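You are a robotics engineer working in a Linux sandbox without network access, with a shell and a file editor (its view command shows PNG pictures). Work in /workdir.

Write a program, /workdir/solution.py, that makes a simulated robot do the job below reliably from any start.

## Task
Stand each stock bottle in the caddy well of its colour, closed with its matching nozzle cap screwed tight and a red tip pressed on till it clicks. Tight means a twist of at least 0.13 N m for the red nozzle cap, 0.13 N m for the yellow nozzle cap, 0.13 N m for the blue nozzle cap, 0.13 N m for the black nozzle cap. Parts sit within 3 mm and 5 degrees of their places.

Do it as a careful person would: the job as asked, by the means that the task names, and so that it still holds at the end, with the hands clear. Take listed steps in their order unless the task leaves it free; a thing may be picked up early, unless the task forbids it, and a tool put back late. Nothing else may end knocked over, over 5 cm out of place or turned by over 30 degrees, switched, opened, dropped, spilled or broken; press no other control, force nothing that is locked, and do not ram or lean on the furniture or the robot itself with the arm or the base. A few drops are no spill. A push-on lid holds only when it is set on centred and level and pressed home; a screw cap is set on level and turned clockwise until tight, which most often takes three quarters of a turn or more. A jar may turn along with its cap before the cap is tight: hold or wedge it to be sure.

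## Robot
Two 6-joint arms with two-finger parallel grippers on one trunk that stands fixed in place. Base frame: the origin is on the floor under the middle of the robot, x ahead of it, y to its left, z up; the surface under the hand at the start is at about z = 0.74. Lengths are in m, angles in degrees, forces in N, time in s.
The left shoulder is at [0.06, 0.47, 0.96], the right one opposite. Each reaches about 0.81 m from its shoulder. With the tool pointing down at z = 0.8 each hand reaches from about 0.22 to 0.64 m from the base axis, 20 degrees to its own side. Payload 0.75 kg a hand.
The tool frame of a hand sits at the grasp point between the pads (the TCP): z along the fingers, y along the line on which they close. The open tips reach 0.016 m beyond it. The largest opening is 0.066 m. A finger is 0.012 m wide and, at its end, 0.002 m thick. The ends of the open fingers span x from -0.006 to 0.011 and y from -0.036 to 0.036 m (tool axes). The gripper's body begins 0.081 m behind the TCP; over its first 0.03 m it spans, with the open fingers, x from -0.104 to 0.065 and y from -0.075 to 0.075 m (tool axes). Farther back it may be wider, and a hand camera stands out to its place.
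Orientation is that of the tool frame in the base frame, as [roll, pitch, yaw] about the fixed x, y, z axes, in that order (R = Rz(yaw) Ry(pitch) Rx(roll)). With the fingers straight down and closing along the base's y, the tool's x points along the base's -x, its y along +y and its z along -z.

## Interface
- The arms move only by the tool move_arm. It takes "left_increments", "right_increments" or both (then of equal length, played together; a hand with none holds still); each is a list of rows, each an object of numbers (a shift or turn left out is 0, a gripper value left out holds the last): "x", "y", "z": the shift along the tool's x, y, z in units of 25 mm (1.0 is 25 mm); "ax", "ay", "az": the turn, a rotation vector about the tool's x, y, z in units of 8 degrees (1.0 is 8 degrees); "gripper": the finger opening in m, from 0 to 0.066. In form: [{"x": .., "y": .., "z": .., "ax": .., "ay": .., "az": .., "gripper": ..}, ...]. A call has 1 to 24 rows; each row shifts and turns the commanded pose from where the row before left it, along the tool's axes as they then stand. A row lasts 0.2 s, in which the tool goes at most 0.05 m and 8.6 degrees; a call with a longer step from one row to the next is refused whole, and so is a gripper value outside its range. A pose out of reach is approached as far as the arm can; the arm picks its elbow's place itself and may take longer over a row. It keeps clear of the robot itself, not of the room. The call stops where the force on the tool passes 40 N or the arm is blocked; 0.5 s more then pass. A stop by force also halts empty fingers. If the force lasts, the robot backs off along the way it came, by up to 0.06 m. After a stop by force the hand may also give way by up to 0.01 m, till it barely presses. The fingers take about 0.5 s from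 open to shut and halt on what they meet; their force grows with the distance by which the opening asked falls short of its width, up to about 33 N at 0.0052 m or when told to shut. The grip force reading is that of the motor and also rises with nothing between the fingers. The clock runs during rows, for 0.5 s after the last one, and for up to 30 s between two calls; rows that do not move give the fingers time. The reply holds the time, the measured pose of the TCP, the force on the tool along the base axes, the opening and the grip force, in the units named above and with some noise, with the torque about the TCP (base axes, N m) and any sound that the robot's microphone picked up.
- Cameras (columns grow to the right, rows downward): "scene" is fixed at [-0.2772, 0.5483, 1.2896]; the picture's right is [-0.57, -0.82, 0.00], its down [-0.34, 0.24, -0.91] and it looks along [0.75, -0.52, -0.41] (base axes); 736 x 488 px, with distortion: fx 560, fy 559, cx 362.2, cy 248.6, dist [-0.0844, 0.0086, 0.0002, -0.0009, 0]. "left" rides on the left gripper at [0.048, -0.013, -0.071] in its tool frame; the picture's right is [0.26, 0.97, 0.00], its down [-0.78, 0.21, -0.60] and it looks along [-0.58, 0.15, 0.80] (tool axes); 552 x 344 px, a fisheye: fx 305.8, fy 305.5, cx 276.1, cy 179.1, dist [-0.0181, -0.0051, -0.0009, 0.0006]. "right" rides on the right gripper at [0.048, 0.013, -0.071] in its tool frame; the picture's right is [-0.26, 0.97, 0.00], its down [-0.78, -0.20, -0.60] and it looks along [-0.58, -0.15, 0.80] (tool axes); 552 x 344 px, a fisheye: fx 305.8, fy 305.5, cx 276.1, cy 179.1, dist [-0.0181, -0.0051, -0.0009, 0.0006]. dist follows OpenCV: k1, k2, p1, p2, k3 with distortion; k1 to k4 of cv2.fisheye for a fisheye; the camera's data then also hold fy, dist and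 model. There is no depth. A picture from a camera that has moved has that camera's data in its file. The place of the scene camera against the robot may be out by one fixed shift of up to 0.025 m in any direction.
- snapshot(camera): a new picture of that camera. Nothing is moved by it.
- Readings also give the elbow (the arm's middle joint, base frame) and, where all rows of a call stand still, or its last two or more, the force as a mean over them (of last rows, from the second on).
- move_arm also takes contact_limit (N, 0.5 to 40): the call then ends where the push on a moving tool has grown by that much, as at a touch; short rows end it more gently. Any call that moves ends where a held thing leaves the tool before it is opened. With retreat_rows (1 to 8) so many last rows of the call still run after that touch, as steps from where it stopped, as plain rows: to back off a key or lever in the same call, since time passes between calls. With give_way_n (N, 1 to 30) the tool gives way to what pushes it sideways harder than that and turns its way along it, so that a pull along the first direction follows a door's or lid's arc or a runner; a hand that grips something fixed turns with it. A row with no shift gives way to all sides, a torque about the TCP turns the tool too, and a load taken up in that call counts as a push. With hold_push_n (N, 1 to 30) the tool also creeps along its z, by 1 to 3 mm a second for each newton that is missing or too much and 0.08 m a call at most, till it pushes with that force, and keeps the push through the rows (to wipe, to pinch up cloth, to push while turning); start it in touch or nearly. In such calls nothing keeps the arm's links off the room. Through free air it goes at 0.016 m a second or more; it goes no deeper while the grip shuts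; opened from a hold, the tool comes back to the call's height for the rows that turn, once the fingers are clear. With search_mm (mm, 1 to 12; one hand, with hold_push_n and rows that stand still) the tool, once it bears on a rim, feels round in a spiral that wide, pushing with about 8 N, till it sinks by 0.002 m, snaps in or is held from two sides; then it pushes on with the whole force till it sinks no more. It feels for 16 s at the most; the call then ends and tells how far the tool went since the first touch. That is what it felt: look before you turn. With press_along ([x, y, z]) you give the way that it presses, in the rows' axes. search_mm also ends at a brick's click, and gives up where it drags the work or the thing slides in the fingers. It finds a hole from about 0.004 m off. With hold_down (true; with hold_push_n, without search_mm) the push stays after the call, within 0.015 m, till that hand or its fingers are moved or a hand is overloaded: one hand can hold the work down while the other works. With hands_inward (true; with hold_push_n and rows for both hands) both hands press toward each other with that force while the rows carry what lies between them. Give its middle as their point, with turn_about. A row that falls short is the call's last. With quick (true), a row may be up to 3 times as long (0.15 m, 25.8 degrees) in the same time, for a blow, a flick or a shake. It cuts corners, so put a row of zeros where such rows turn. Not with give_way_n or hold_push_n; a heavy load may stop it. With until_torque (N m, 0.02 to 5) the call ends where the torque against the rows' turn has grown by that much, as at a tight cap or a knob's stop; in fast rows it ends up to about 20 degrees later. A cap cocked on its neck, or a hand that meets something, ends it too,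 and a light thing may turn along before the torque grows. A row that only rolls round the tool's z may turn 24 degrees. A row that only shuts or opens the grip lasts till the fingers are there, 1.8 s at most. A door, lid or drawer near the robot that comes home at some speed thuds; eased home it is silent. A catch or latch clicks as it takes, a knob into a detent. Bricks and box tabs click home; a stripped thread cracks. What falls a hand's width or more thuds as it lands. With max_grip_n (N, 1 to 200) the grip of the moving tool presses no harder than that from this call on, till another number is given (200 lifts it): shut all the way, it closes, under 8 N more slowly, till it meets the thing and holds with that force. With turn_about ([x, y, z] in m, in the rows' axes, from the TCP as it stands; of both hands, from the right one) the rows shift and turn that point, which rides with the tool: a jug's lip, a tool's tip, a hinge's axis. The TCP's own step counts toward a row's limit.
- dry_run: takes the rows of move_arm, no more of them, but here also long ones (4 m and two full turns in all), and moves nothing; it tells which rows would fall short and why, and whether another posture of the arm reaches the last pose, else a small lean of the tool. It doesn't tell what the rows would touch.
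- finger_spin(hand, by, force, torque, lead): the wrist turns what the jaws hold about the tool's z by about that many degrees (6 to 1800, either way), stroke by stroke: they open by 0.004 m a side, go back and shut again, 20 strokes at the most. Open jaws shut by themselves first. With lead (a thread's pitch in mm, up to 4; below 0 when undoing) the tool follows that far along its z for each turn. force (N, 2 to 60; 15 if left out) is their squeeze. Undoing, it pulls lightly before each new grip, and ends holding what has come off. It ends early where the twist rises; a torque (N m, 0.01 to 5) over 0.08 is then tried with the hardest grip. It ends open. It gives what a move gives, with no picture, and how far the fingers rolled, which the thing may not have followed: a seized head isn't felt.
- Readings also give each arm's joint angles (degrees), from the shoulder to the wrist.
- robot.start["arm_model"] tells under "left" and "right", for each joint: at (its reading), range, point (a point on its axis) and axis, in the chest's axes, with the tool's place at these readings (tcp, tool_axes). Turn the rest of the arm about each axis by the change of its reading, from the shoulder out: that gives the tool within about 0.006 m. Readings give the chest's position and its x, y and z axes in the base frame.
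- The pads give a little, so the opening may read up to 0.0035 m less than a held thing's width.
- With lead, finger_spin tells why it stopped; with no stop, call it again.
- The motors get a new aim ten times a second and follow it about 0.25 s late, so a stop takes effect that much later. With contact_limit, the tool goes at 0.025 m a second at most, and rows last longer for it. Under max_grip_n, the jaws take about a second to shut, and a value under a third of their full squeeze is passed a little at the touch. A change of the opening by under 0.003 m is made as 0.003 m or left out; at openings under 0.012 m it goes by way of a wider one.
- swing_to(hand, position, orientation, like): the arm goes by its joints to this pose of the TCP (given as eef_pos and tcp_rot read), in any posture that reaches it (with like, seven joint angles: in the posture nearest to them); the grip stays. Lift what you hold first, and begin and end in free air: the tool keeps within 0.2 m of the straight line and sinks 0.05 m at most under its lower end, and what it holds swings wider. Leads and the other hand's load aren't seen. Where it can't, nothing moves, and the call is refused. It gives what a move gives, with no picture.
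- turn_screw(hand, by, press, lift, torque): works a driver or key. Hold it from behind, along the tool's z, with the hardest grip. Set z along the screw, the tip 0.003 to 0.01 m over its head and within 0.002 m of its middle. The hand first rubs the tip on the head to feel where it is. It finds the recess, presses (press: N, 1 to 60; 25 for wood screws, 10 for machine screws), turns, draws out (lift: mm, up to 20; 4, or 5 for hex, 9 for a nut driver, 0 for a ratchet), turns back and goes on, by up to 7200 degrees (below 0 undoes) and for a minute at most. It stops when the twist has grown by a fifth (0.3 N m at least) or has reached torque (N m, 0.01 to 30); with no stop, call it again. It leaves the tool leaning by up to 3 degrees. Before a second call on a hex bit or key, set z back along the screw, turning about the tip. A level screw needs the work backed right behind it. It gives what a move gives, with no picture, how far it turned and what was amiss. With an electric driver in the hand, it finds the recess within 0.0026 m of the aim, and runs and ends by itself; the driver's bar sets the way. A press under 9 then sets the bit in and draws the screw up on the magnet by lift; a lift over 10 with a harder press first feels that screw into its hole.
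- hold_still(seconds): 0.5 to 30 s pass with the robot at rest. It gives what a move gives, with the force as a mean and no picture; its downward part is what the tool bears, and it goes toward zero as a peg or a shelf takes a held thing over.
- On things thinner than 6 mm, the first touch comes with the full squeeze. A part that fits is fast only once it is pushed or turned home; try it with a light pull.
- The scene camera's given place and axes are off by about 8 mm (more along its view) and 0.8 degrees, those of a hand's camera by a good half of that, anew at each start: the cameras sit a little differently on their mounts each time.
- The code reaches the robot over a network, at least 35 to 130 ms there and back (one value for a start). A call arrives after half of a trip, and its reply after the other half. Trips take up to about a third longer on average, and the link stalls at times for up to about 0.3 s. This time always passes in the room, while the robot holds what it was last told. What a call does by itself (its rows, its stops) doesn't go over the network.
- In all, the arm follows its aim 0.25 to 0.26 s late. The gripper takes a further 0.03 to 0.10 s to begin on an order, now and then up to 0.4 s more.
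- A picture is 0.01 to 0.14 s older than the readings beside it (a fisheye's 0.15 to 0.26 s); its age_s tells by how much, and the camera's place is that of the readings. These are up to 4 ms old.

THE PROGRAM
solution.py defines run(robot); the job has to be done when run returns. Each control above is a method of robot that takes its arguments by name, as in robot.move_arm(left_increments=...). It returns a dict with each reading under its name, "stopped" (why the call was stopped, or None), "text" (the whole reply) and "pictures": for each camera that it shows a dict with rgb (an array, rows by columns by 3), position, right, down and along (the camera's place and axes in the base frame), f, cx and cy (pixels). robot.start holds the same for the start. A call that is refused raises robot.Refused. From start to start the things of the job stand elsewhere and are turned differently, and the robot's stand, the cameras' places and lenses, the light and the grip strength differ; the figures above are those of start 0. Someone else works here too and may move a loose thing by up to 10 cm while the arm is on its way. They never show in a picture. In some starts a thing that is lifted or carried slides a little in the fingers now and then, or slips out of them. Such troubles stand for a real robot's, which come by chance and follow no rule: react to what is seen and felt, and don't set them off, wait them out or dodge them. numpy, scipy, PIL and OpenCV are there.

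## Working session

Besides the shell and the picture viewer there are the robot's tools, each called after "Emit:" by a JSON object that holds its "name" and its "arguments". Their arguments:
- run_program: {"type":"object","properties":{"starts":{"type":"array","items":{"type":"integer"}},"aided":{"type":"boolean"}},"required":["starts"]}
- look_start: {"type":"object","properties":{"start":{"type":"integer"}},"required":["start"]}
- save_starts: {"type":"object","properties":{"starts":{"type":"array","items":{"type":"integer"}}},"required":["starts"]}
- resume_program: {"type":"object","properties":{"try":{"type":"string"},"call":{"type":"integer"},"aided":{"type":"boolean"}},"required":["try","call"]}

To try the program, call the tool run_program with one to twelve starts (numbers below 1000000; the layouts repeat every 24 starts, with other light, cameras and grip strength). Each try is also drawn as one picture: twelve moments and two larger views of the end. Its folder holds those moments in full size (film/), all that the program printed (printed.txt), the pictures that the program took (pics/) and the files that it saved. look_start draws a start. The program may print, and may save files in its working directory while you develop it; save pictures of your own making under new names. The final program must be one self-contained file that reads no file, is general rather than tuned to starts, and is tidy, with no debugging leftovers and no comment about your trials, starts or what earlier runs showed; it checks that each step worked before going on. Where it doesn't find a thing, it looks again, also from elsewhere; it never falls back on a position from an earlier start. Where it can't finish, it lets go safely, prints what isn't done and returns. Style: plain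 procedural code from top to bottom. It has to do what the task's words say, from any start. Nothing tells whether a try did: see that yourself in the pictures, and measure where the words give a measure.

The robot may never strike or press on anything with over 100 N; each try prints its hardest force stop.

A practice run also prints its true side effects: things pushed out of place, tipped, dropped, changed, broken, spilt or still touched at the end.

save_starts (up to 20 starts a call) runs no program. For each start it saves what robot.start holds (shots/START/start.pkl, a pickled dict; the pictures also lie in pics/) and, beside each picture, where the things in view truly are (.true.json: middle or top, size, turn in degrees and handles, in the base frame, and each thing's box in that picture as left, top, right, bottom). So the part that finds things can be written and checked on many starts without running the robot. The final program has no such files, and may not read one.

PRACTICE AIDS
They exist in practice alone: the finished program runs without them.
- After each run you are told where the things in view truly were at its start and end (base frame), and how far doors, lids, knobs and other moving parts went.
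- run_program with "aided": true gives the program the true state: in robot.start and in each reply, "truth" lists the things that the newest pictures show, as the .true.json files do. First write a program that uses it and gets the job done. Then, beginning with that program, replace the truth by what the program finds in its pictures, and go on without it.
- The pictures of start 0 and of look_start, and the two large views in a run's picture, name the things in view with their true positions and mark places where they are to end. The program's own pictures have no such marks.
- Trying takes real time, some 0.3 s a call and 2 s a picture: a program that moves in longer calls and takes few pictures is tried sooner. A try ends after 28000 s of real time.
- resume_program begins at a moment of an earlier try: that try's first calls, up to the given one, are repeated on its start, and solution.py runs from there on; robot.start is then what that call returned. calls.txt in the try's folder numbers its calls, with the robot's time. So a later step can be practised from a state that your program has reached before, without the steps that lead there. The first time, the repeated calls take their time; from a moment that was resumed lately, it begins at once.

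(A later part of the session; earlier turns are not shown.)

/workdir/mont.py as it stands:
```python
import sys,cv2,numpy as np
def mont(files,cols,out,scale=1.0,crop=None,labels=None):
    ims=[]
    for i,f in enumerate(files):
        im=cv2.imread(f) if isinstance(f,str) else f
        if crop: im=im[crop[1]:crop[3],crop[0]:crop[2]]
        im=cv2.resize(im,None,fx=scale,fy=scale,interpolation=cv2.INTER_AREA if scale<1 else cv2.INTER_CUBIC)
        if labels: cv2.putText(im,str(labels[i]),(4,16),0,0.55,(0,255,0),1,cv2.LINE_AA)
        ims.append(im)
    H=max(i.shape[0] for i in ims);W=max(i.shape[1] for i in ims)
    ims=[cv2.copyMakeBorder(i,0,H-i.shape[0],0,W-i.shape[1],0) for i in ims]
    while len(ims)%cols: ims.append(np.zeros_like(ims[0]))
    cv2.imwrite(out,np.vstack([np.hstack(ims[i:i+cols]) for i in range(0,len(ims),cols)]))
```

View /workdir/v/a.png

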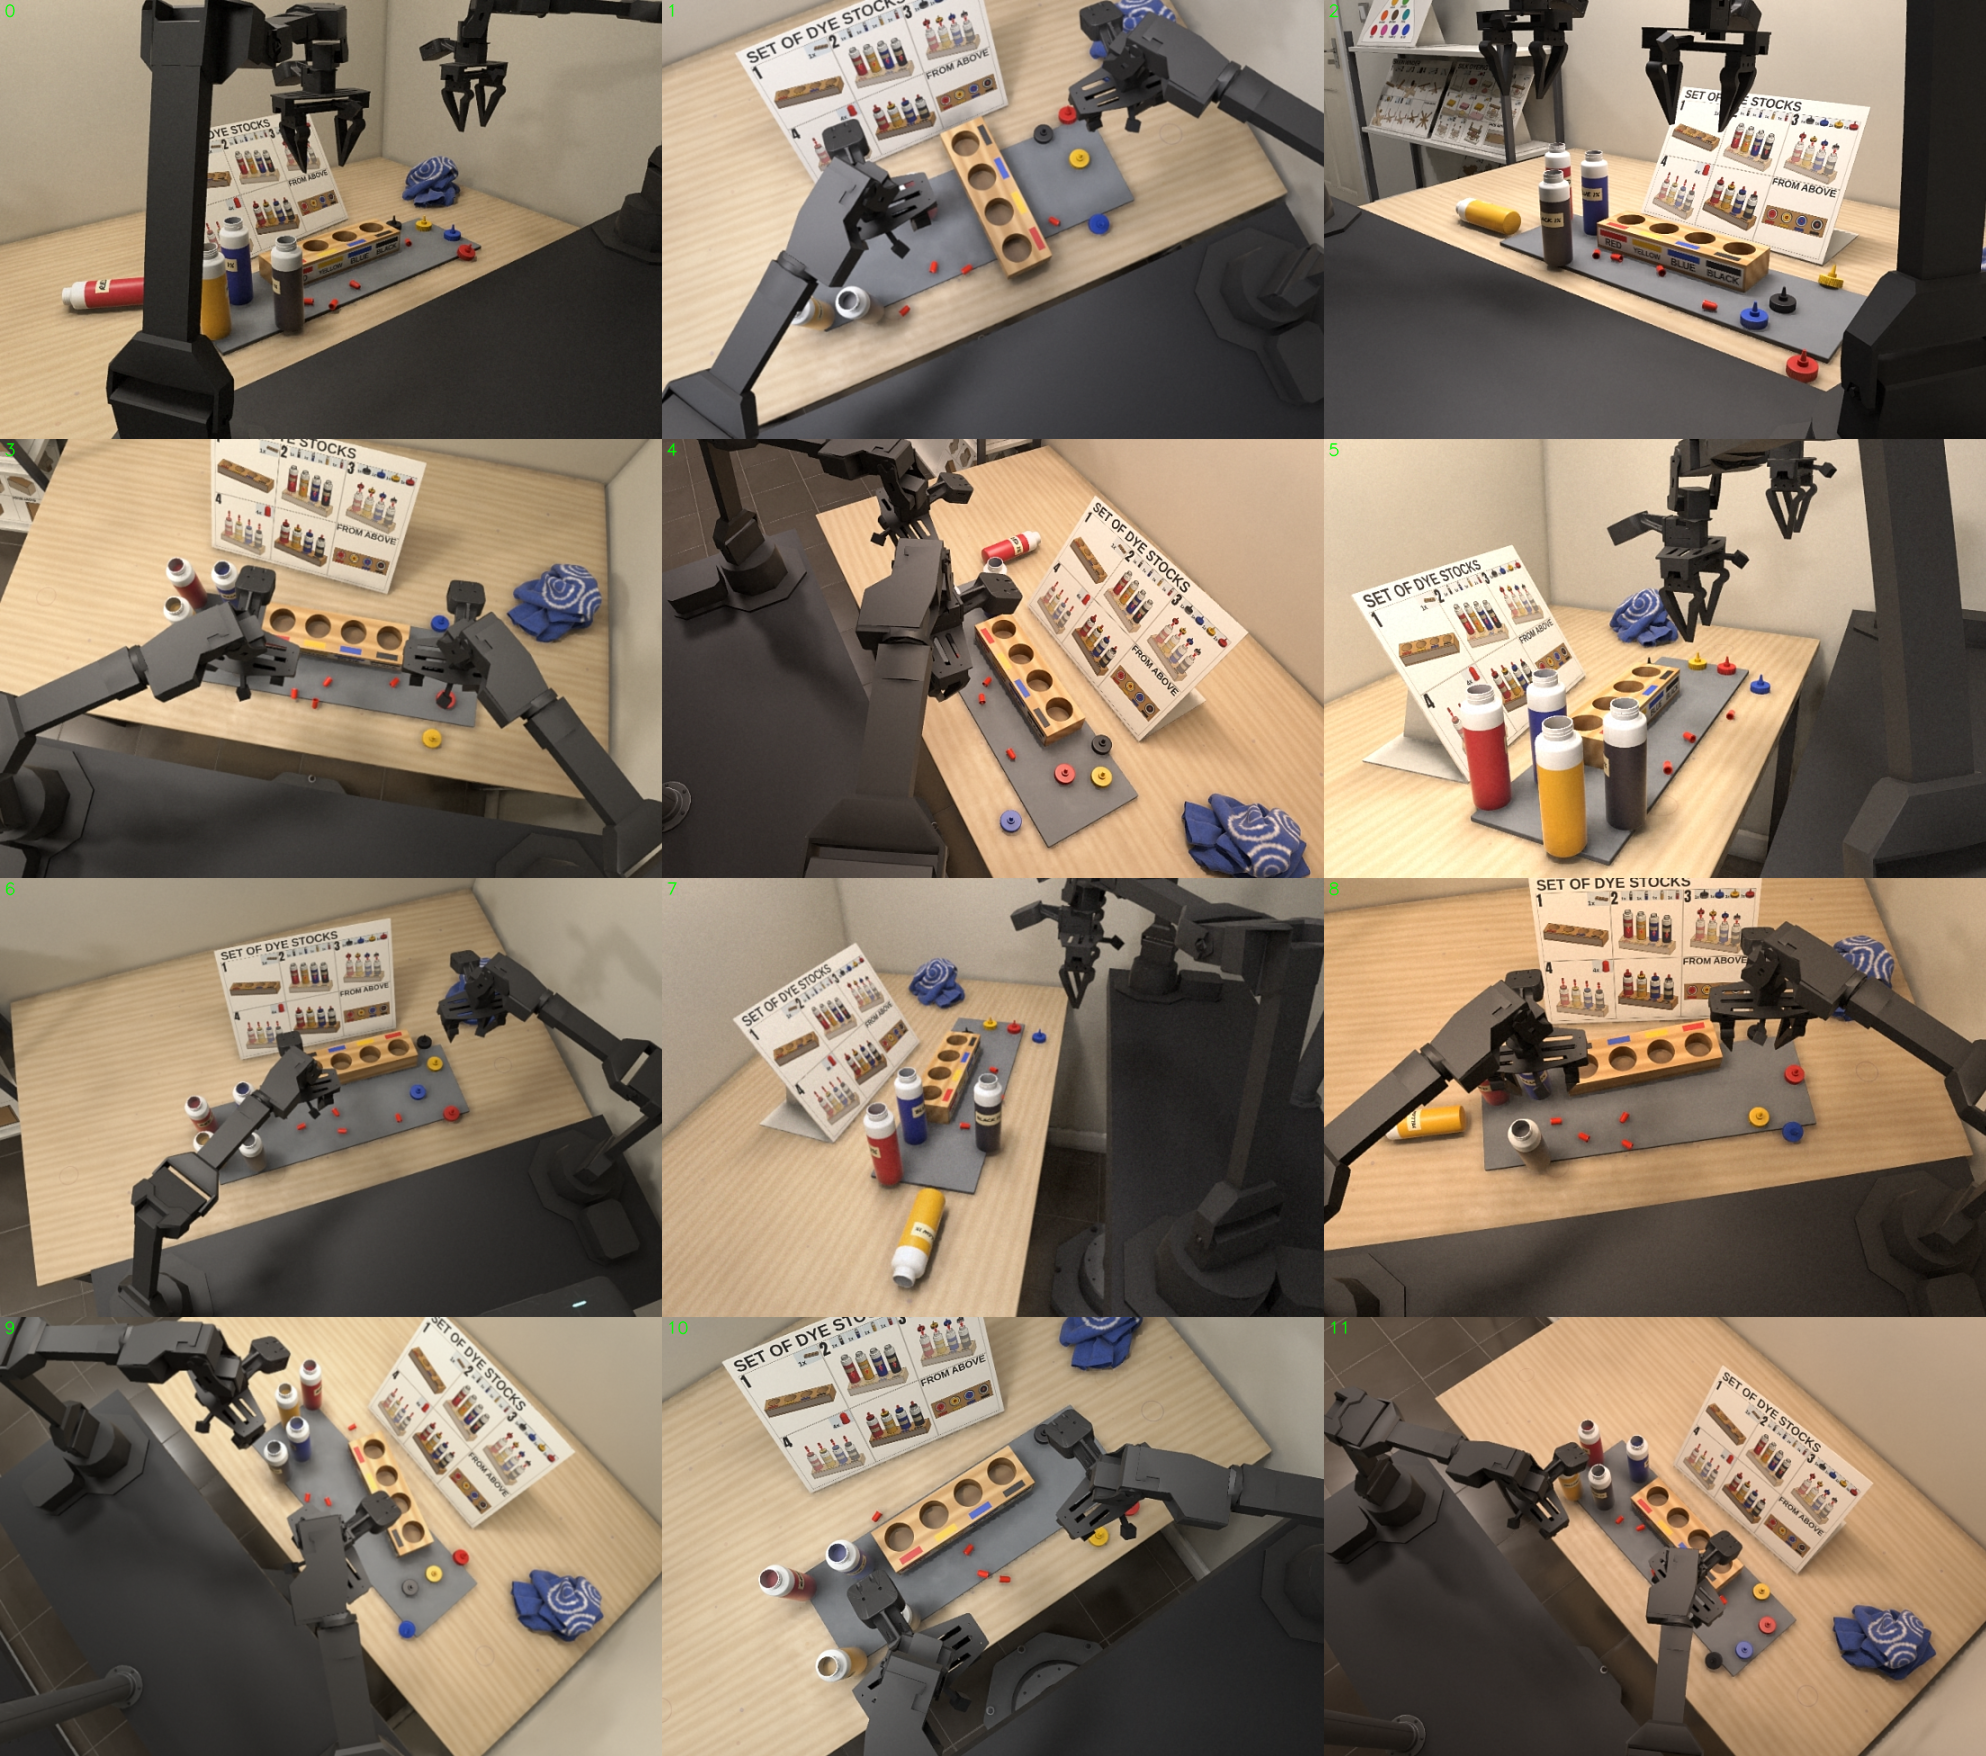

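View /workdir/v/b.png

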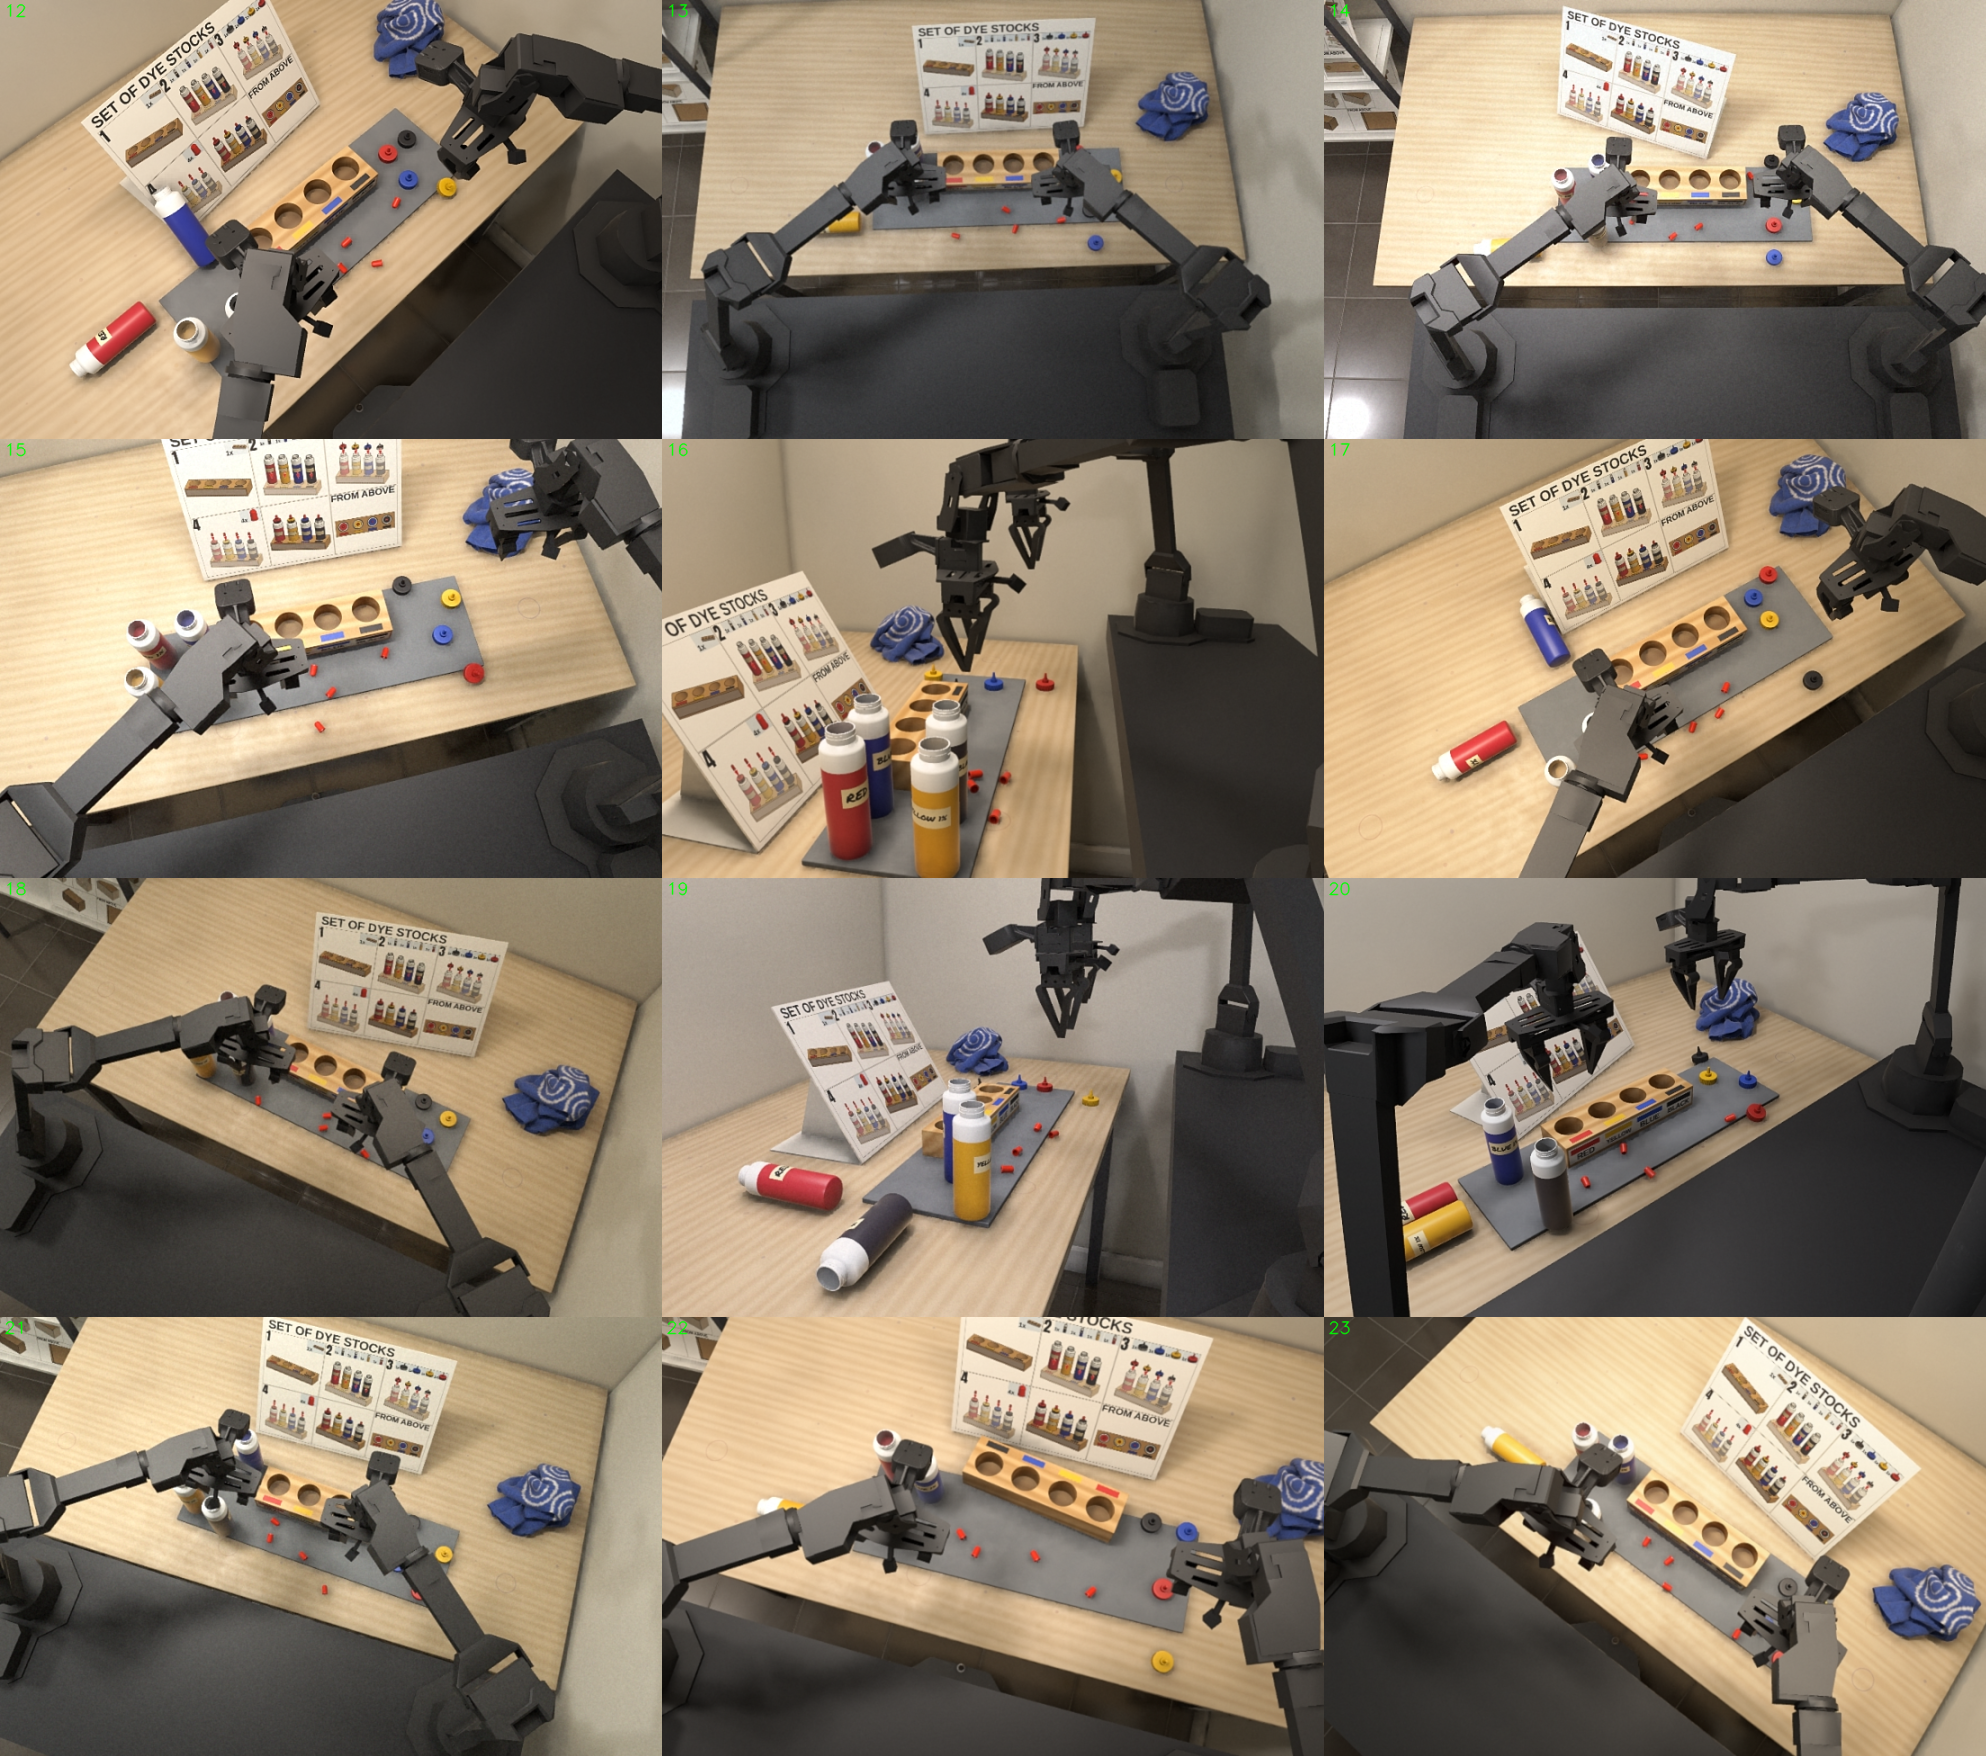

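```bash
cd /workdir; cat > truth.py <<'E'
import json,glob
def things(s):
    out={}
    for c in ['scene','left','right']:
        for t in json.load(open(f'shots/{s}/pics/000_{c}.true.json'))['things']:
            out[(t['name'],tuple(t['centre']) if 'centre' in t else None)]=t
    return list(out.values())
if __name__=='__main__':
    import sys
    for s in range(int(sys.argv[1]),int(sys.argv[2])):
        T=things(s)
        print('==',s)
        for key in ['caddy','board','bottle','cap','tip']:
            print('  ',key,' | '.join(f"{t['name'].split()[0][:3] if key in('bottle','cap') else ''} {t['centre'][0]*1000:.0f},{t['centre'][1]*1000:.0f},{t['centre'][2]*1000:.0f}"+(f" y{t['yaw']:.0f}" if t['tilt']>3 or key in('caddy','board') else '')+(f" t{t['tilt']}" if t['tilt'] else '') for t in T if t['name'].endswith(key)))
E
python3 truth.py 0 25
```

```text
== 0
   caddy  493,-15,773 y-90
   board  455,-15,744 y-90
   bottle red 617,413,766 y-27 t90 | yel 410,289,830 | blu 480,210,830 | bla 359,176,830
   cap red 344,-271,763 y-27 t21 | yel 500,-295,766 | blu 423,-311,766 | bla 543,-236,766
   tip  356,83,755 y-148 t90 |  383,11,755 y106 t93 |  390,117,755 y-36 t93 |  460,-202,755 y52 t93
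== 1
   caddy  413,-133,773 y2
   board  405,-65,744 y-90
   bottle red 449,-1,830 | yel 334,250,830 | blu 483,144,830 | bla 308,162,830
   cap red 521,-342,762 y-96 t17 | yel 422,-319,766 | blu 286,-296,761 y97 t15 | bla 499,-277,766
   tip  308,-31,755 y-77 t93 |  284,104,746 y-158 t93 |  337,24,755 y-32 t93 |  328,-219,755 y34 t93
== 2
   caddy  493,-15,773 y-90
   board  455,-15,744 y-90
   bottle red 512,295,830 | yel 407,408,765 y2 t90 | blu 505,189,830 | bla 361,150,830
   cap red 319,-314,757 | yel 565,-266,763 y-26 t23 | blu 378,-218,766 | bla 443,-233,766
   tip  415,108,755 y-46 t93 |  422,69,755 y12 t93 |  428,-22,755 y-36 t91 |  374,-149,755 y1 t93
== 3
   caddy  493,-15,773 y-90
   board  455,-15,744 y-90
   bottle red 535,303,830 | yel 455,286,830 | blu 543,214,830 | bla 399,168,830
   cap red 402,-266,766 | yel 317,-248,757 | blu 573,-238,762 y59 t16 | bla 483,-271,766
   tip  347,2,751 y-178 t134 |  360,48,755 y101 t92 |  396,-16,755 y70 t93 |  421,-155,755 y47 t93
== 4
   caddy  493,-15,773 y-90
   board  455,-15,744 y-90
   bottle red 665,348,766 y-87 t90 | yel 418,268,830 | blu 525,186,830 | bla 406,169,830
   cap red 451,-235,766 | yel 509,-273,766 | blu 319,-263,757 | bla 549,-218,766
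   tip  389,-14,755 y-13 t93 |  418,17,755 y-53 t93 |  384,110,755 y33 t93 |  382,-152,755 y-1 t91
== 5
   caddy  493,-15,773 y-90
   board  455,-15,744 y-90
   bottle red 549,265,830 | yel 415,301,830 | blu 505,189,830 | bla 371,228,830
   cap red 396,-303,766 | yel 460,-303,766 | blu 314,-257,757 | bla 541,-232,766
   tip  416,111,755 y74 t93 |  369,4,755 y-30 t93 |  366,101,755 y-65 t93 |  334,-120,746 y175 t93
== 6
   caddy  512,-98,772 y88 t10
   board  405,-15,744 y-90
   bottle red 454,300,830 | yel 365,299,830 | blu 455,189,830 | bla 334,206,830
   cap red 310,-284,766 | yel 450,-295,766 | blu 389,-225,766 | bla 523,-294,762 y-155 t16
   tip  347,-11,755 y-17 t91 |  397,-12,755 y-77 t91 |  387,81,755 y16 t93 |  339,-155,755 y80 t93
== 7
   caddy  543,-15,773 y-90
   board  505,-15,744 y-90
   bottle red 567,299,830 | yel 468,424,765 y2 t90 | blu 555,189,830 | bla 406,179,830
   cap red 430,-287,766 | yel 500,-294,766 | blu 356,-268,757 | bla 550,-220,766
   tip  463,141,755 y100 t93 |  412,29,755 y99 t93 |  410,128,755 y84 t93 |  446,-74,755 y54 t93
== 8
   caddy  484,-66,773 y94
   board  405,-65,744 y-90
   bottle red 455,222,830 | yel 410,368,766 y-1 t90 | blu 455,139,830 | bla 314,154,830
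   cap red 410,-364,766 | yel 331,-272,766 | blu 291,-331,762 y113 t18 | bla 520,-312,762 y-68 t18
   tip  341,65,755 y-29 t93 |  315,-14,755 y-33 t93 |  368,-16,755 y61 t93 |  381,113,755 y-9 t93
== 9
   caddy  530,-30,773 y-107
   board  455,-15,744 y-90
   bottle red 552,292,830 | yel 471,280,830 | blu 438,197,830 | bla 365,184,830
   cap red 568,-261,762 y150 t19 | yel 485,-247,766 | blu 345,-303,763 y-36 t24 | bla 420,-235,766
   tip  373,94,755 y-57 t93 |  403,-48,755 y62 t93 |  406,52,755 y-24 t93 |  586,172,746 y71 t93
== 10
   caddy  543,-15,773 y-90
   board  505,-15,744 y-90
   bottle red 580,302,830 | yel 412,293,830 | blu 555,189,830 | bla 423,169,830
   cap red 368,-306,757 | yel 353,-219,757 | blu 455,-289,766 | bla 579,-249,766
   tip  384,-24,746 y134 t93 |  468,3,755 y-70 t93 |  415,6,755 y43 t93 |  622,115,746 y30 t93
== 11
   caddy  543,-15,773 y-90
   board  505,-15,744 y-90
   bottle red 510,301,830 | yel 412,262,830 | blu 570,192,830 | bla 455,189,830
   cap red 541,-300,766 | yel 586,-234,766 | blu 462,-307,766 | bla 392,-280,762 y-20 t19
   tip  450,124,755 y106 t93 |  476,75,755 y82 t93 |  428,-37,755 y-33 t93 |  505,-190,755 y-6 t91
== 12
   caddy  543,-115,773 y-90
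   board  505,-115,744 y-90
   bottle red 595,309,765 y0 t90 | yel 472,193,830 | blu 662,80,808 y76 t50 | bla 449,107,830
   cap red 531,-333,766 | yel 392,-367,762 y-41 t20 | blu 460,-320,766 | bla 529,-389,766
   tip  448,-132,755 y10 t93 |  379,-147,746 y138 t93 |  415,-90,755 y98 t93 |  441,-264,755 y29 t93
== 13
   caddy  493,-115,773 y-90
   board  455,-115,744 y-90
   bottle red 505,172,830 | yel 371,313,765 y0 t90 | blu 532,98,830 | bla 445,92,830
   cap red 542,-322,766 | yel 470,-411,766 | blu 301,-350,757 | bla 385,-342,766
   tip  332,-2,746 y164 t91 |  343,-151,746 y-112 t93 |  393,-131,755 y-43 t93 |  361,-266,755 y20 t93
== 14
   caddy  493,-15,773 y-90
   board  455,-15,744 y-90
   bottle red 469,273,830 | yel 334,419,766 y3 t90 | blu 505,189,830 | bla 365,200,830
   cap red 394,-237,766 | yel 470,-299,766 | blu 313,-235,757 | bla 571,-245,762 y163 t17
   tip  408,114,755 y66 t93 |  392,-51,755 y30 t93 |  367,14,755 y33 t93 |  528,-187,755 y110 t93
== 15
   caddy  493,-70,773 y-90
   board  455,-70,744 y-90
   bottle red 507,217,830 | yel 423,230,830 | blu 506,134,830 | bla 406,135,830
   cap red 339,-361,762 y-59 t18 | yel 501,-363,766 | blu 430,-323,766 | bla 551,-274,766
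   tip  367,-84,755 y30 t93 |  416,-60,755 y75 t93 |  309,-47,746 y124 t93 |  420,-204,755 y52 t93
== 16
   caddy  493,-15,773 y-90
   board  455,-15,744 y-90
   bottle red 505,272,830 | yel 394,288,830 | blu 505,189,830 | bla 405,189,830
   cap red 312,-313,757 | yel 550,-294,766 | blu 416,-272,766 | bla 484,-222,766
   tip  344,70,746 y174 t93 |  387,85,755 y-147 t93 |  387,117,755 y-57 t93 |  345,169,746 y-178 t93
== 17
   caddy  493,-65,773 y-90
   board  455,-65,744 y-90
   bottle red 510,364,765 y-179 t90 | yel 370,228,830 | blu 672,135,765 y89 t90 | bla 405,139,830
   cap red 544,-345,766 | yel 454,-284,766 | blu 514,-285,766 | bla 300,-289,757
   tip  343,-25,746 y-140 t93 |  343,89,746 y156 t93 |  340,-86,746 y-155 t93 |  377,-124,755 y27 t93
== 18
   caddy  496,-14,773 y-92
   board  458,-12,744 y-92
   bottle red 518,273,830 | yel 395,292,830 | blu 515,190,830 | bla 415,194,830
   cap red 382,-304,766 | yel 516,-287,766 | blu 455,-254,766 | bla 533,-218,766
   tip  376,-31,755 y-52 t93 |  371,137,755 y-149 t93 |  406,-26,755 y119 t93 |  359,-144,755 y-114 t93
== 19
   caddy  543,-115,773 y-90
   board  505,-115,744 y-90
   bottle red 712,235,766 y-89 t90 | yel 437,186,830 | blu 492,95,830 | bla 526,318,765 y0 t90
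   cap red 476,-411,766 | yel 358,-375,757 | blu 539,-405,766 | bla 622,-355,762 y-131 t16
   tip  393,-148,746 y160 t93 |  427,-146,755 y9 t93 |  432,-28,755 y-20 t93 |  428,49,755 y124 t93
== 20
   caddy  443,-65,773 y-90
   board  405,-65,744 y-90
   bottle red 455,360,766 y0 t90 | yel 402,361,766 y179 t90 | blu 450,178,830 | bla 308,167,830
   cap red 289,-293,762 y-71 t17 | yel 442,-304,766 | blu 376,-360,766 | bla 521,-353,762 y-142 t17
   tip  344,86,755 y82 t93 |  372,-18,755 y64 t93 |  298,-18,751 y147 t56 |  311,-236,755 y-2 t93
== 21
   caddy  445,-66,773 y-93
   board  408,-64,744 y-93
   bottle red 444,254,830 | yel 372,225,830 | blu 506,130,830 | bla 339,144,830
   cap red 321,-333,766 | yel 421,-364,766 | blu 370,-267,766 | bla 473,-275,766
   tip  382,32,755 y-113 t93 |  324,-54,755 y57 t93 |  341,32,755 y-174 t93 |  265,-125,746 y-69 t93
== 22
   caddy  564,-117,773 y81 t7
   board  461,-110,744 y-89
   bottle red 530,165,830 | yel 391,323,765 y1 t90 | blu 508,94,830 | bla 415,125,830
   cap red 434,-378,766 | yel 304,-404,757 | blu 554,-402,766 | bla 555,-332,766
   tip  435,-132,755 y-39 t93 |  440,14,755 y-36 t93 |  414,-24,755 y72 t93 |  395,-249,755 y50 t93
== 23
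   caddy  493,-65,773 y-90
   board  455,-65,744 y-90
   bottle red 482,213,830 | yel 393,368,766 y-180 t90 | blu 505,139,830 | bla 362,109,830
   cap red 380,-362,766 | yel 518,-360,766 | blu 415,-295,766 | bla 512,-289,766
   tip  411,5,755 y103 t93 |  406,-57,755 y85 t93 |  360,-88,755 y-3 t93 |  369,-259,755 y85 t93
== 24
   caddy  493,-15,773 y-90
   board  455,-15,744 y-90
   bottle red 617,413,766 y-27 t90 | yel 410,289,830 | blu 480,210,830 | bla 359,176,830
   cap red 344,-271,763 y-27 t21 | yel 500,-295,766 | blu 423,-311,766 | bla 543,-236,766
   tip  356,83,755 y-148 t90 |  383,11,755 y106 t93 |  390,117,755 y-36 t93 |  460,-202,755 y52 t93
```

Emit:
{"name": "look_start", "arguments": {"start": 6}}

```text
t: 0.0
left_eef_pos: [0.3438, 0.0805, 0.9742]
left_tcp_rot: [178.8, -0.8, 179.7]
left_contact_force: [-0.4, 0.0, 0.3]
left_torque: [-0.01, 0.0, 0.02]
left_opening: 0.066
left_gripper_force: 0.2
left_joint angles: [53.9, 26.7, 0.0, 68.5, 0.0, 86.2, 53.6]
left_elbow: [0.171, 0.3178, 1.201]
right_eef_pos: [0.3767, -0.281, 1.0506]
right_tcp_rot: [-179.3, -1.0, -179.8]
right_contact_force: [-0.2, -0.3, -0.1]
right_torque: [-0.04, 0.0, 0.0]
right_opening: 0.066
right_gripper_force: 0.0
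right_joint angles: [30.9, 2.6, 0.0, 88.7, -0.1, 90.0, 30.6]
right_elbow: [0.1231, -0.4329, 1.2569]
chest position: [-0.0, 0.0, 0.96]
chest axes: [[1.0, 0.0, 0.0], [0.0, 1.0, 0.0], [0.0, 0.0, 1.0]]
pictures: runs/003_start6/pics/000_scene.png, runs/003_start6/pics/000_right.png, runs/003_start6/pics/000_left.png
```

Emit:
{"name": "look_start", "arguments": {"start": 12}}

```text
t: 0.0
left_eef_pos: [0.3453, 0.0765, 1.0253]
left_tcp_rot: [178.9, -0.7, 179.9]
left_contact_force: [0.0, -0.8, -0.4]
left_torque: [-0.03, 0.02, 0.01]
left_opening: 0.0659
left_gripper_force: 0.0
left_joint angles: [54.1, 27.6, 0.0, 57.3, 0.0, 96.5, 53.9]
left_elbow: [0.172, 0.315, 1.198]
right_eef_pos: [0.3375, -0.247, 1.0986]
right_tcp_rot: [-179.3, -0.8, -179.8]
right_contact_force: [-0.7, -0.1, 0.3]
right_torque: [0.0, 0.0, -0.04]
right_opening: 0.0659
right_gripper_force: 0.2
right_joint angles: [38.8, 0.5, 0.0, 82.1, 0.0, 98.5, 38.6]
right_elbow: [0.1079, -0.4311, 1.26]
chest position: [0.0001, -0.0002, 0.96]
chest axes: [[1.0, 0.0004, 0.0], [-0.0004, 1.0, 0.0], [0.0, 0.0, 1.0]]
pictures: runs/004_start12/pics/000_scene.png, runs/004_start12/pics/000_right.png, runs/004_start12/pics/000_left.png
```

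```bash
cd /workdir; python3 -c "
from mont import *
mont(['runs/003_start6/pics/000_scene.png','runs/004_start12/pics/000_scene.png','shots/12/pics/000_left.png','shots/6/pics/000_left.png'],2,'v/a.png',1.3)
"
```

```text
(no output)
```

View /workdir/v/a.png

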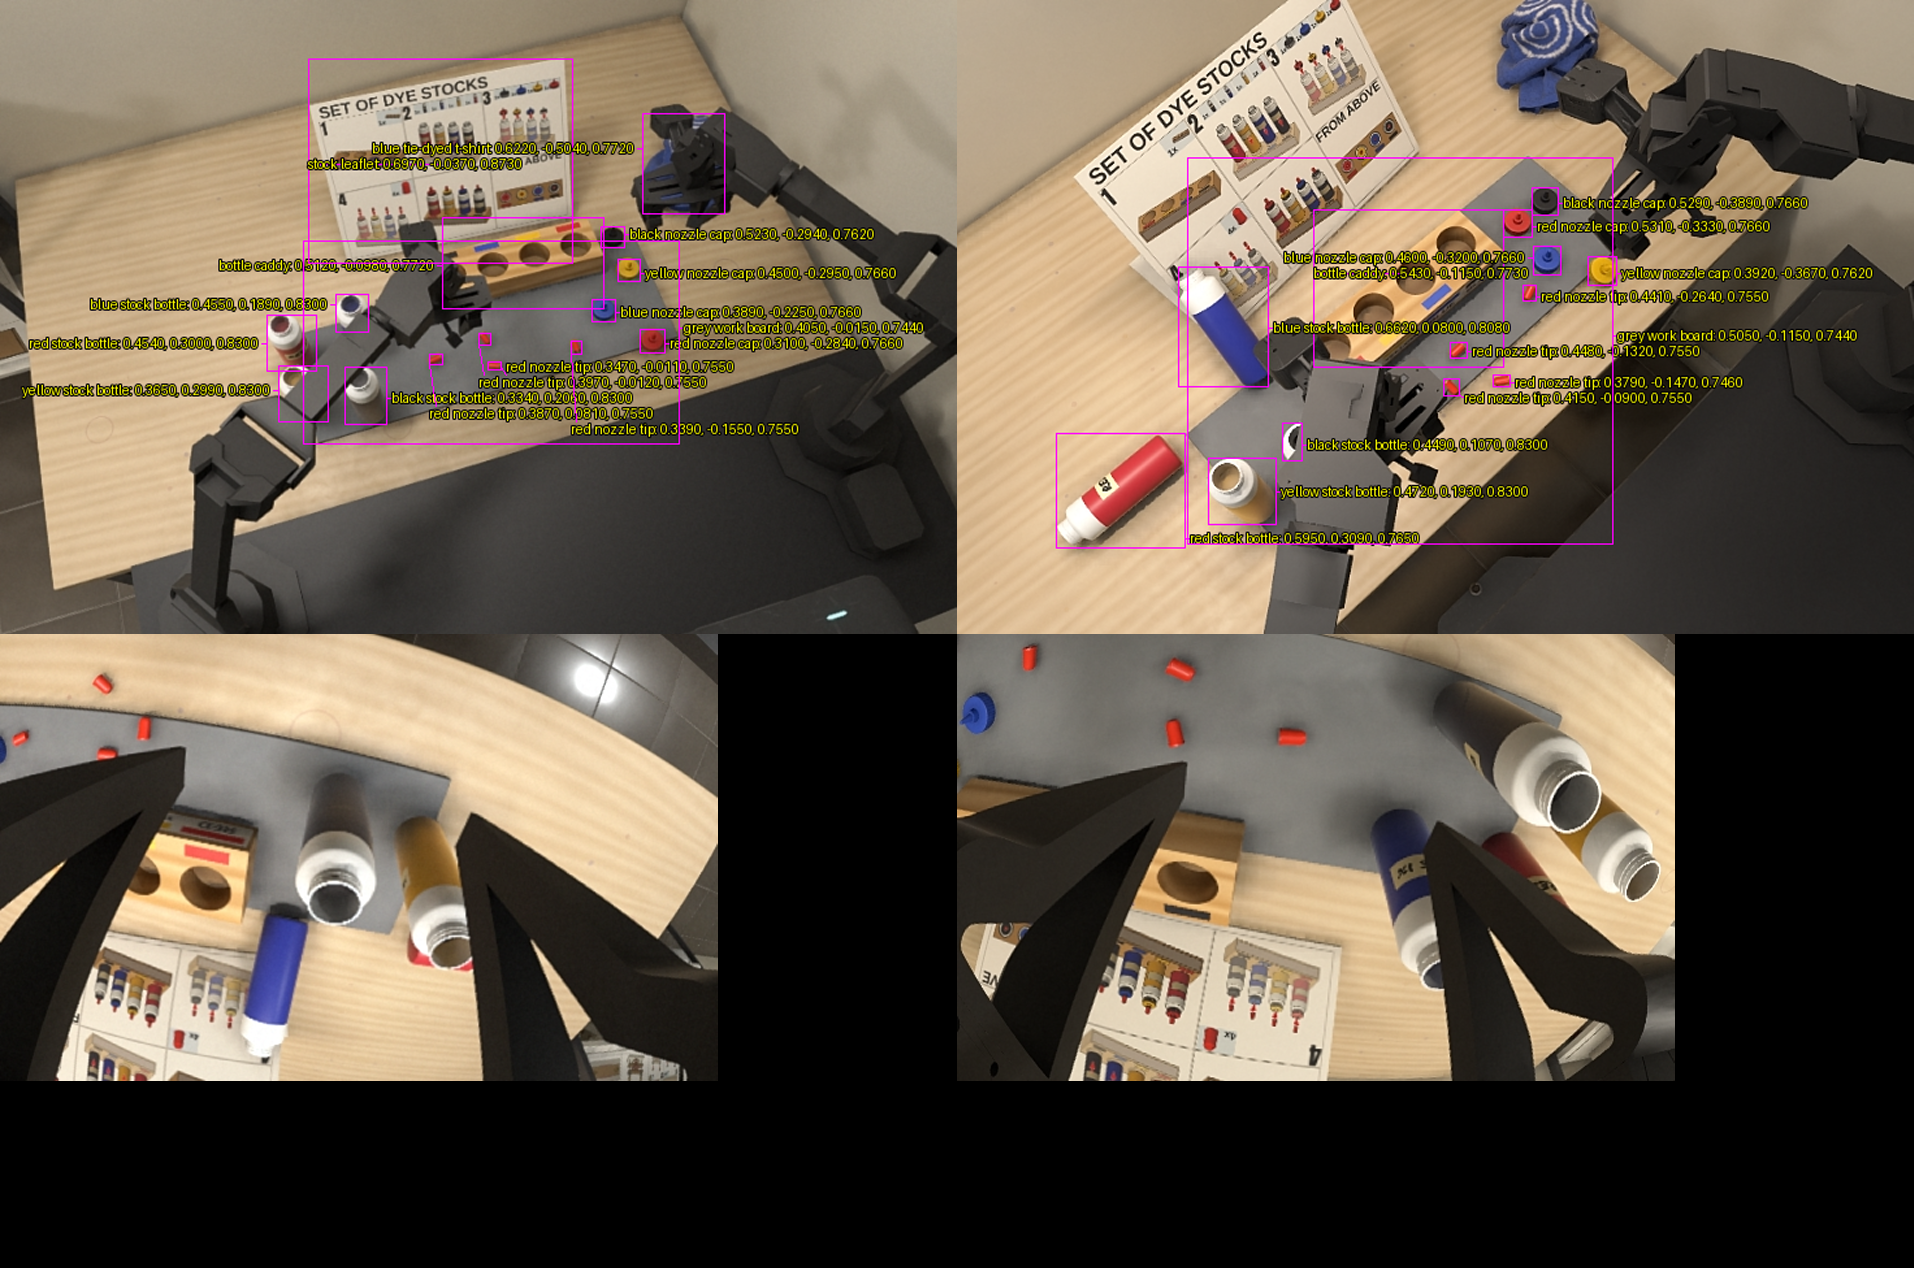

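```bash
cd /workdir; cat > solution.py <<'E'
import numpy as np, time, pickle
from scipy.spatial.transform import Rotation as Rot
def run(robot):
    print([a for a in dir(robot) if not a.startswith('_')])
    def show(r,tag):
        print(tag,r.get('t'),r['left_eef_pos'],r['left_tcp_rot'],r['left_contact_force'],r['left_joint angles'],list(r['pictures']),r['stopped'])
    r=robot.start; show(r,'start')
    t0=time.time()
    r=robot.move_arm(left_increments=[{}]); show(r,'zero'); print(r['text']); print(r.keys()); print(time.time()-t0)
    for i in range(2):
        r=robot.move_arm(left_increments=[{}]); show(r,'zero')
    r=robot.move_arm(left_increments=[{'y':-1.0}]*4); show(r,'y-100')
    r=robot.move_arm(left_increments=[{}]*3); show(r,'zero')
    r=robot.move_arm(left_increments=[{'y':1.0}]*4); show(r,'y+100')
    r=robot.move_arm(left_increments=[{}]*3); show(r,'zero')
    for i in range(5):
        r=robot.move_arm(left_increments=[{'z':-0.04},{}]); show(r,'z-1')
    for i in range(6):
        r=robot.move_arm(left_increments=[{'z':0.04},{}]); show(r,'z+1')
    for i in range(5):
        r=robot.move_arm(left_increments=[{'x':0.04},{}]); show(r,'x+1')
    for i in range(6):
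        r=robot.move_arm(left_increments=[{'x':-0.04},{}]); show(r,'x-1')
    print(time.time()-t0)
    r=robot.snapshot(camera='left'); print(r['text'], r.keys()); print(time.time()-t0)
    r=robot.dry_run(left_increments=[{'x':-16.0}]); print(r)
    r=robot.dry_run(left_increments=[{'x':-1.0}]); print(r)
    r=robot.hold_still(seconds=0.5); print(r['text'])
    print(r.get('truth'))
E
```

```text
(no output)
```

Emit:
{"name": "run_program", "arguments": {"starts": [3], "aided": true}}

```text
start 3: the program ran to its end; ended at 30 s after 33 calls; force stops 0; side effects: none; picture: runs/005_start3/film.png
truly, at the start (base frame, m): bottle caddy middle [0.493, -0.015, 0.773], turned -90.0 degrees; red stock bottle middle [0.535, 0.303, 0.83], turned 173.0 degrees; yellow stock bottle middle [0.455, 0.286, 0.83], turned 58.0 degrees; blue stock bottle middle [0.543, 0.214, 0.83], turned -51.0 degrees; black stock bottle middle [0.399, 0.168, 0.83], turned 106.0 degrees; red nozzle cap middle [0.402, -0.266, 0.766], turned -143.0 degrees; red nozzle tip middle [0.347, 0.002, 0.751], turned -178.0 degrees; yellow nozzle cap middle [0.317, -0.248, 0.757], turned 47.0 degrees; red nozzle tip middle [0.36, 0.048, 0.755], turned 101.0 degrees; blue nozzle cap middle [0.573, -0.238, 0.762], turned 59.0 degrees; red nozzle tip middle [0.396, -0.016, 0.755], turned 70.0 degrees; black nozzle cap middle [0.483, -0.271, 0.766], turned 80.0 degrees; red nozzle tip middle [0.421, -0.155, 0.755], turned 47.0 degrees; grey work board middle [0.455, -0.015, 0.744], turned -90.0 degrees; stock leaflet middle [0.743, 0.084, 0.873], turned -97.0 degrees
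truly, at the end (base frame, m): bottle caddy middle [0.493, -0.015, 0.773], turned -90.0 degrees; red stock bottle middle [0.535, 0.303, 0.83], turned 173.0 degrees; yellow stock bottle middle [0.455, 0.286, 0.83], turned 58.0 degrees; blue stock bottle middle [0.543, 0.214, 0.83], turned -51.0 degrees; black stock bottle middle [0.399, 0.168, 0.83], turned 106.0 degrees; red nozzle cap middle [0.402, -0.266, 0.766], turned -143.0 degrees; red nozzle tip middle [0.347, 0.002, 0.751], turned -178.0 degrees; yellow nozzle cap middle [0.317, -0.248, 0.757], turned 47.0 degrees; red nozzle tip middle [0.36, 0.048, 0.755], turned 101.0 degrees; blue nozzle cap middle [0.573, -0.238, 0.762], turned 59.0 degrees; red nozzle tip middle [0.396, -0.016, 0.755], turned 70.0 degrees; black nozzle cap middle [0.483, -0.271, 0.766], turned 80.0 degrees; red nozzle tip middle [0.421, -0.155, 0.755], turned 47.0 degrees; grey work board middle [0.455, -0.015, 0.744], turned -90.0 degrees; stock leaflet middle [0.743, 0.084, 0.873], turned -97.0 degrees
-0.02]
right_torque: [0.03, 0.04, 0.03]
right_opening: 0.0659
right_gripper_force: 0.0
right_joint angles: [41.7, 11.6, 0.0, 85.6, 0.0, 84.2, 41.3]
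right_elbow: [0.1481, -0.3911, 1.242]
chest position: [-0.0, -0.0, 0.96]
chest axes: [[1.0, 0.0, 0.0], [0.0, 1.0, 0.0], [0.0, 0.0, 1.0]]
[{'name': 'bottle caddy', 'centre': [0.493, -0.015, 0.773], 'size': [0.304, 0.088, 0.048], 'yaw': -90.0, 'tilt': 0, 'foot_top_z': [0.749, 0.797]}, {'name': 'red stock bottle', 'centre': [0.535, 0.303, 0.83], 'size': [0.051, 0.051, 0.162], 'yaw': 173.0, 'tilt': 0, 'foot_top_z': [0.749, 0.911]}, {'name': 'yellow stock bottle', 'centre': [0.455, 0.286, 0.83], 'size': [0.051, 0.051, 0.162], 'yaw': 58.0, 'tilt': 0, 'foot_top_z': [0.749, 0.91]}, {'name': 'blue stock bottle', 'centre': [0.543, 0.214, 0.83], 'size': [0.051, 0.051, 0.162], 'yaw': -51.0, 'tilt': 0, 'foot_top_z': [0.749, 0.91]}, {'name': 'black stock bottle', 'centre': [0.399, 0.168, 0.83], 'size': [0.051, 0.051, 0.162], 'yaw': 106.0, 'tilt': 0, 'foot_top_z': [0.749, 0.91]}, {'name': 'red nozzle cap', 'centre': [0.402, -0.266, 0.766], 'size': [0.039, 0.038, 0.034], 'yaw': -143.0, 'tilt': 0, 'foot_top_z': [0.749, 0.783]}, {'name': 'red nozzle tip', 'centre': [0.347, 0.002, 0.751], 'size': [0.014, 0.014, 0.02], 'yaw': -178.0, 'tilt': 134, 'foot_top_z': [0.738, 0.763]}, {'name': 'yellow nozzle cap', 'centre': [0.317, -0.248, 0.757], 'size': [0.039, 0.038, 0.034], 'yaw': 47.0, 'tilt': 0, 'foot_top_z': [0.74, 0.774]}, {'name': 'red nozzle tip', 'centre': [0.36, 0.048, 0.755], 'size': [0.014, 0.014, 0.02], 'yaw': 101.0, 'tilt': 92, 'foot_top_z': [0.746, 0.764]}, {'name': 'blue nozzle cap', 'centre': [0.573, -0.238, 0.762], 'size': [0.039, 0.038, 0.034], 'yaw': 59.0, 'tilt': 16, 'foot_top_z': [0.738, 0.785]}, {'name': 'red nozzle tip', 'centre': [0.396, -0.016, 0.755], 'size': [0.014, 0.014, 0.02], 'yaw': 70.0, 'tilt': 93, 'foot_top_z': [0.746, 0.764]}, {'name': 'black nozzle cap', 'centre':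 [0.483, -0.271, 0.766], 'size': [0.039, 0.038, 0.034], 'yaw': 80.0, 'tilt': 0, 'foot_top_z': [0.749, 0.783]}, {'name': 'red nozzle tip', 'centre': [0.421, -0.155, 0.755], 'size': [0.014, 0.014, 0.02], 'yaw': 47.0, 'tilt': 93, 'foot_top_z': [0.746, 0.764]}, {'name': 'grey work board', 'centre': [0.455, -0.015, 0.744], 'size': [0.64, 0.2, 0.009], 'yaw': -90.0, 'tilt': 0, 'foot_top_z': [0.74, 0.749]}, {'name': 'stock leaflet', 'centre': [0.743, 0.084, 0.873], 'size': [0.42, 0.193, 0.265], 'yaw': -97.0, 'tilt': 0, 'foot_top_z': [0.74, 1.005]}]
```

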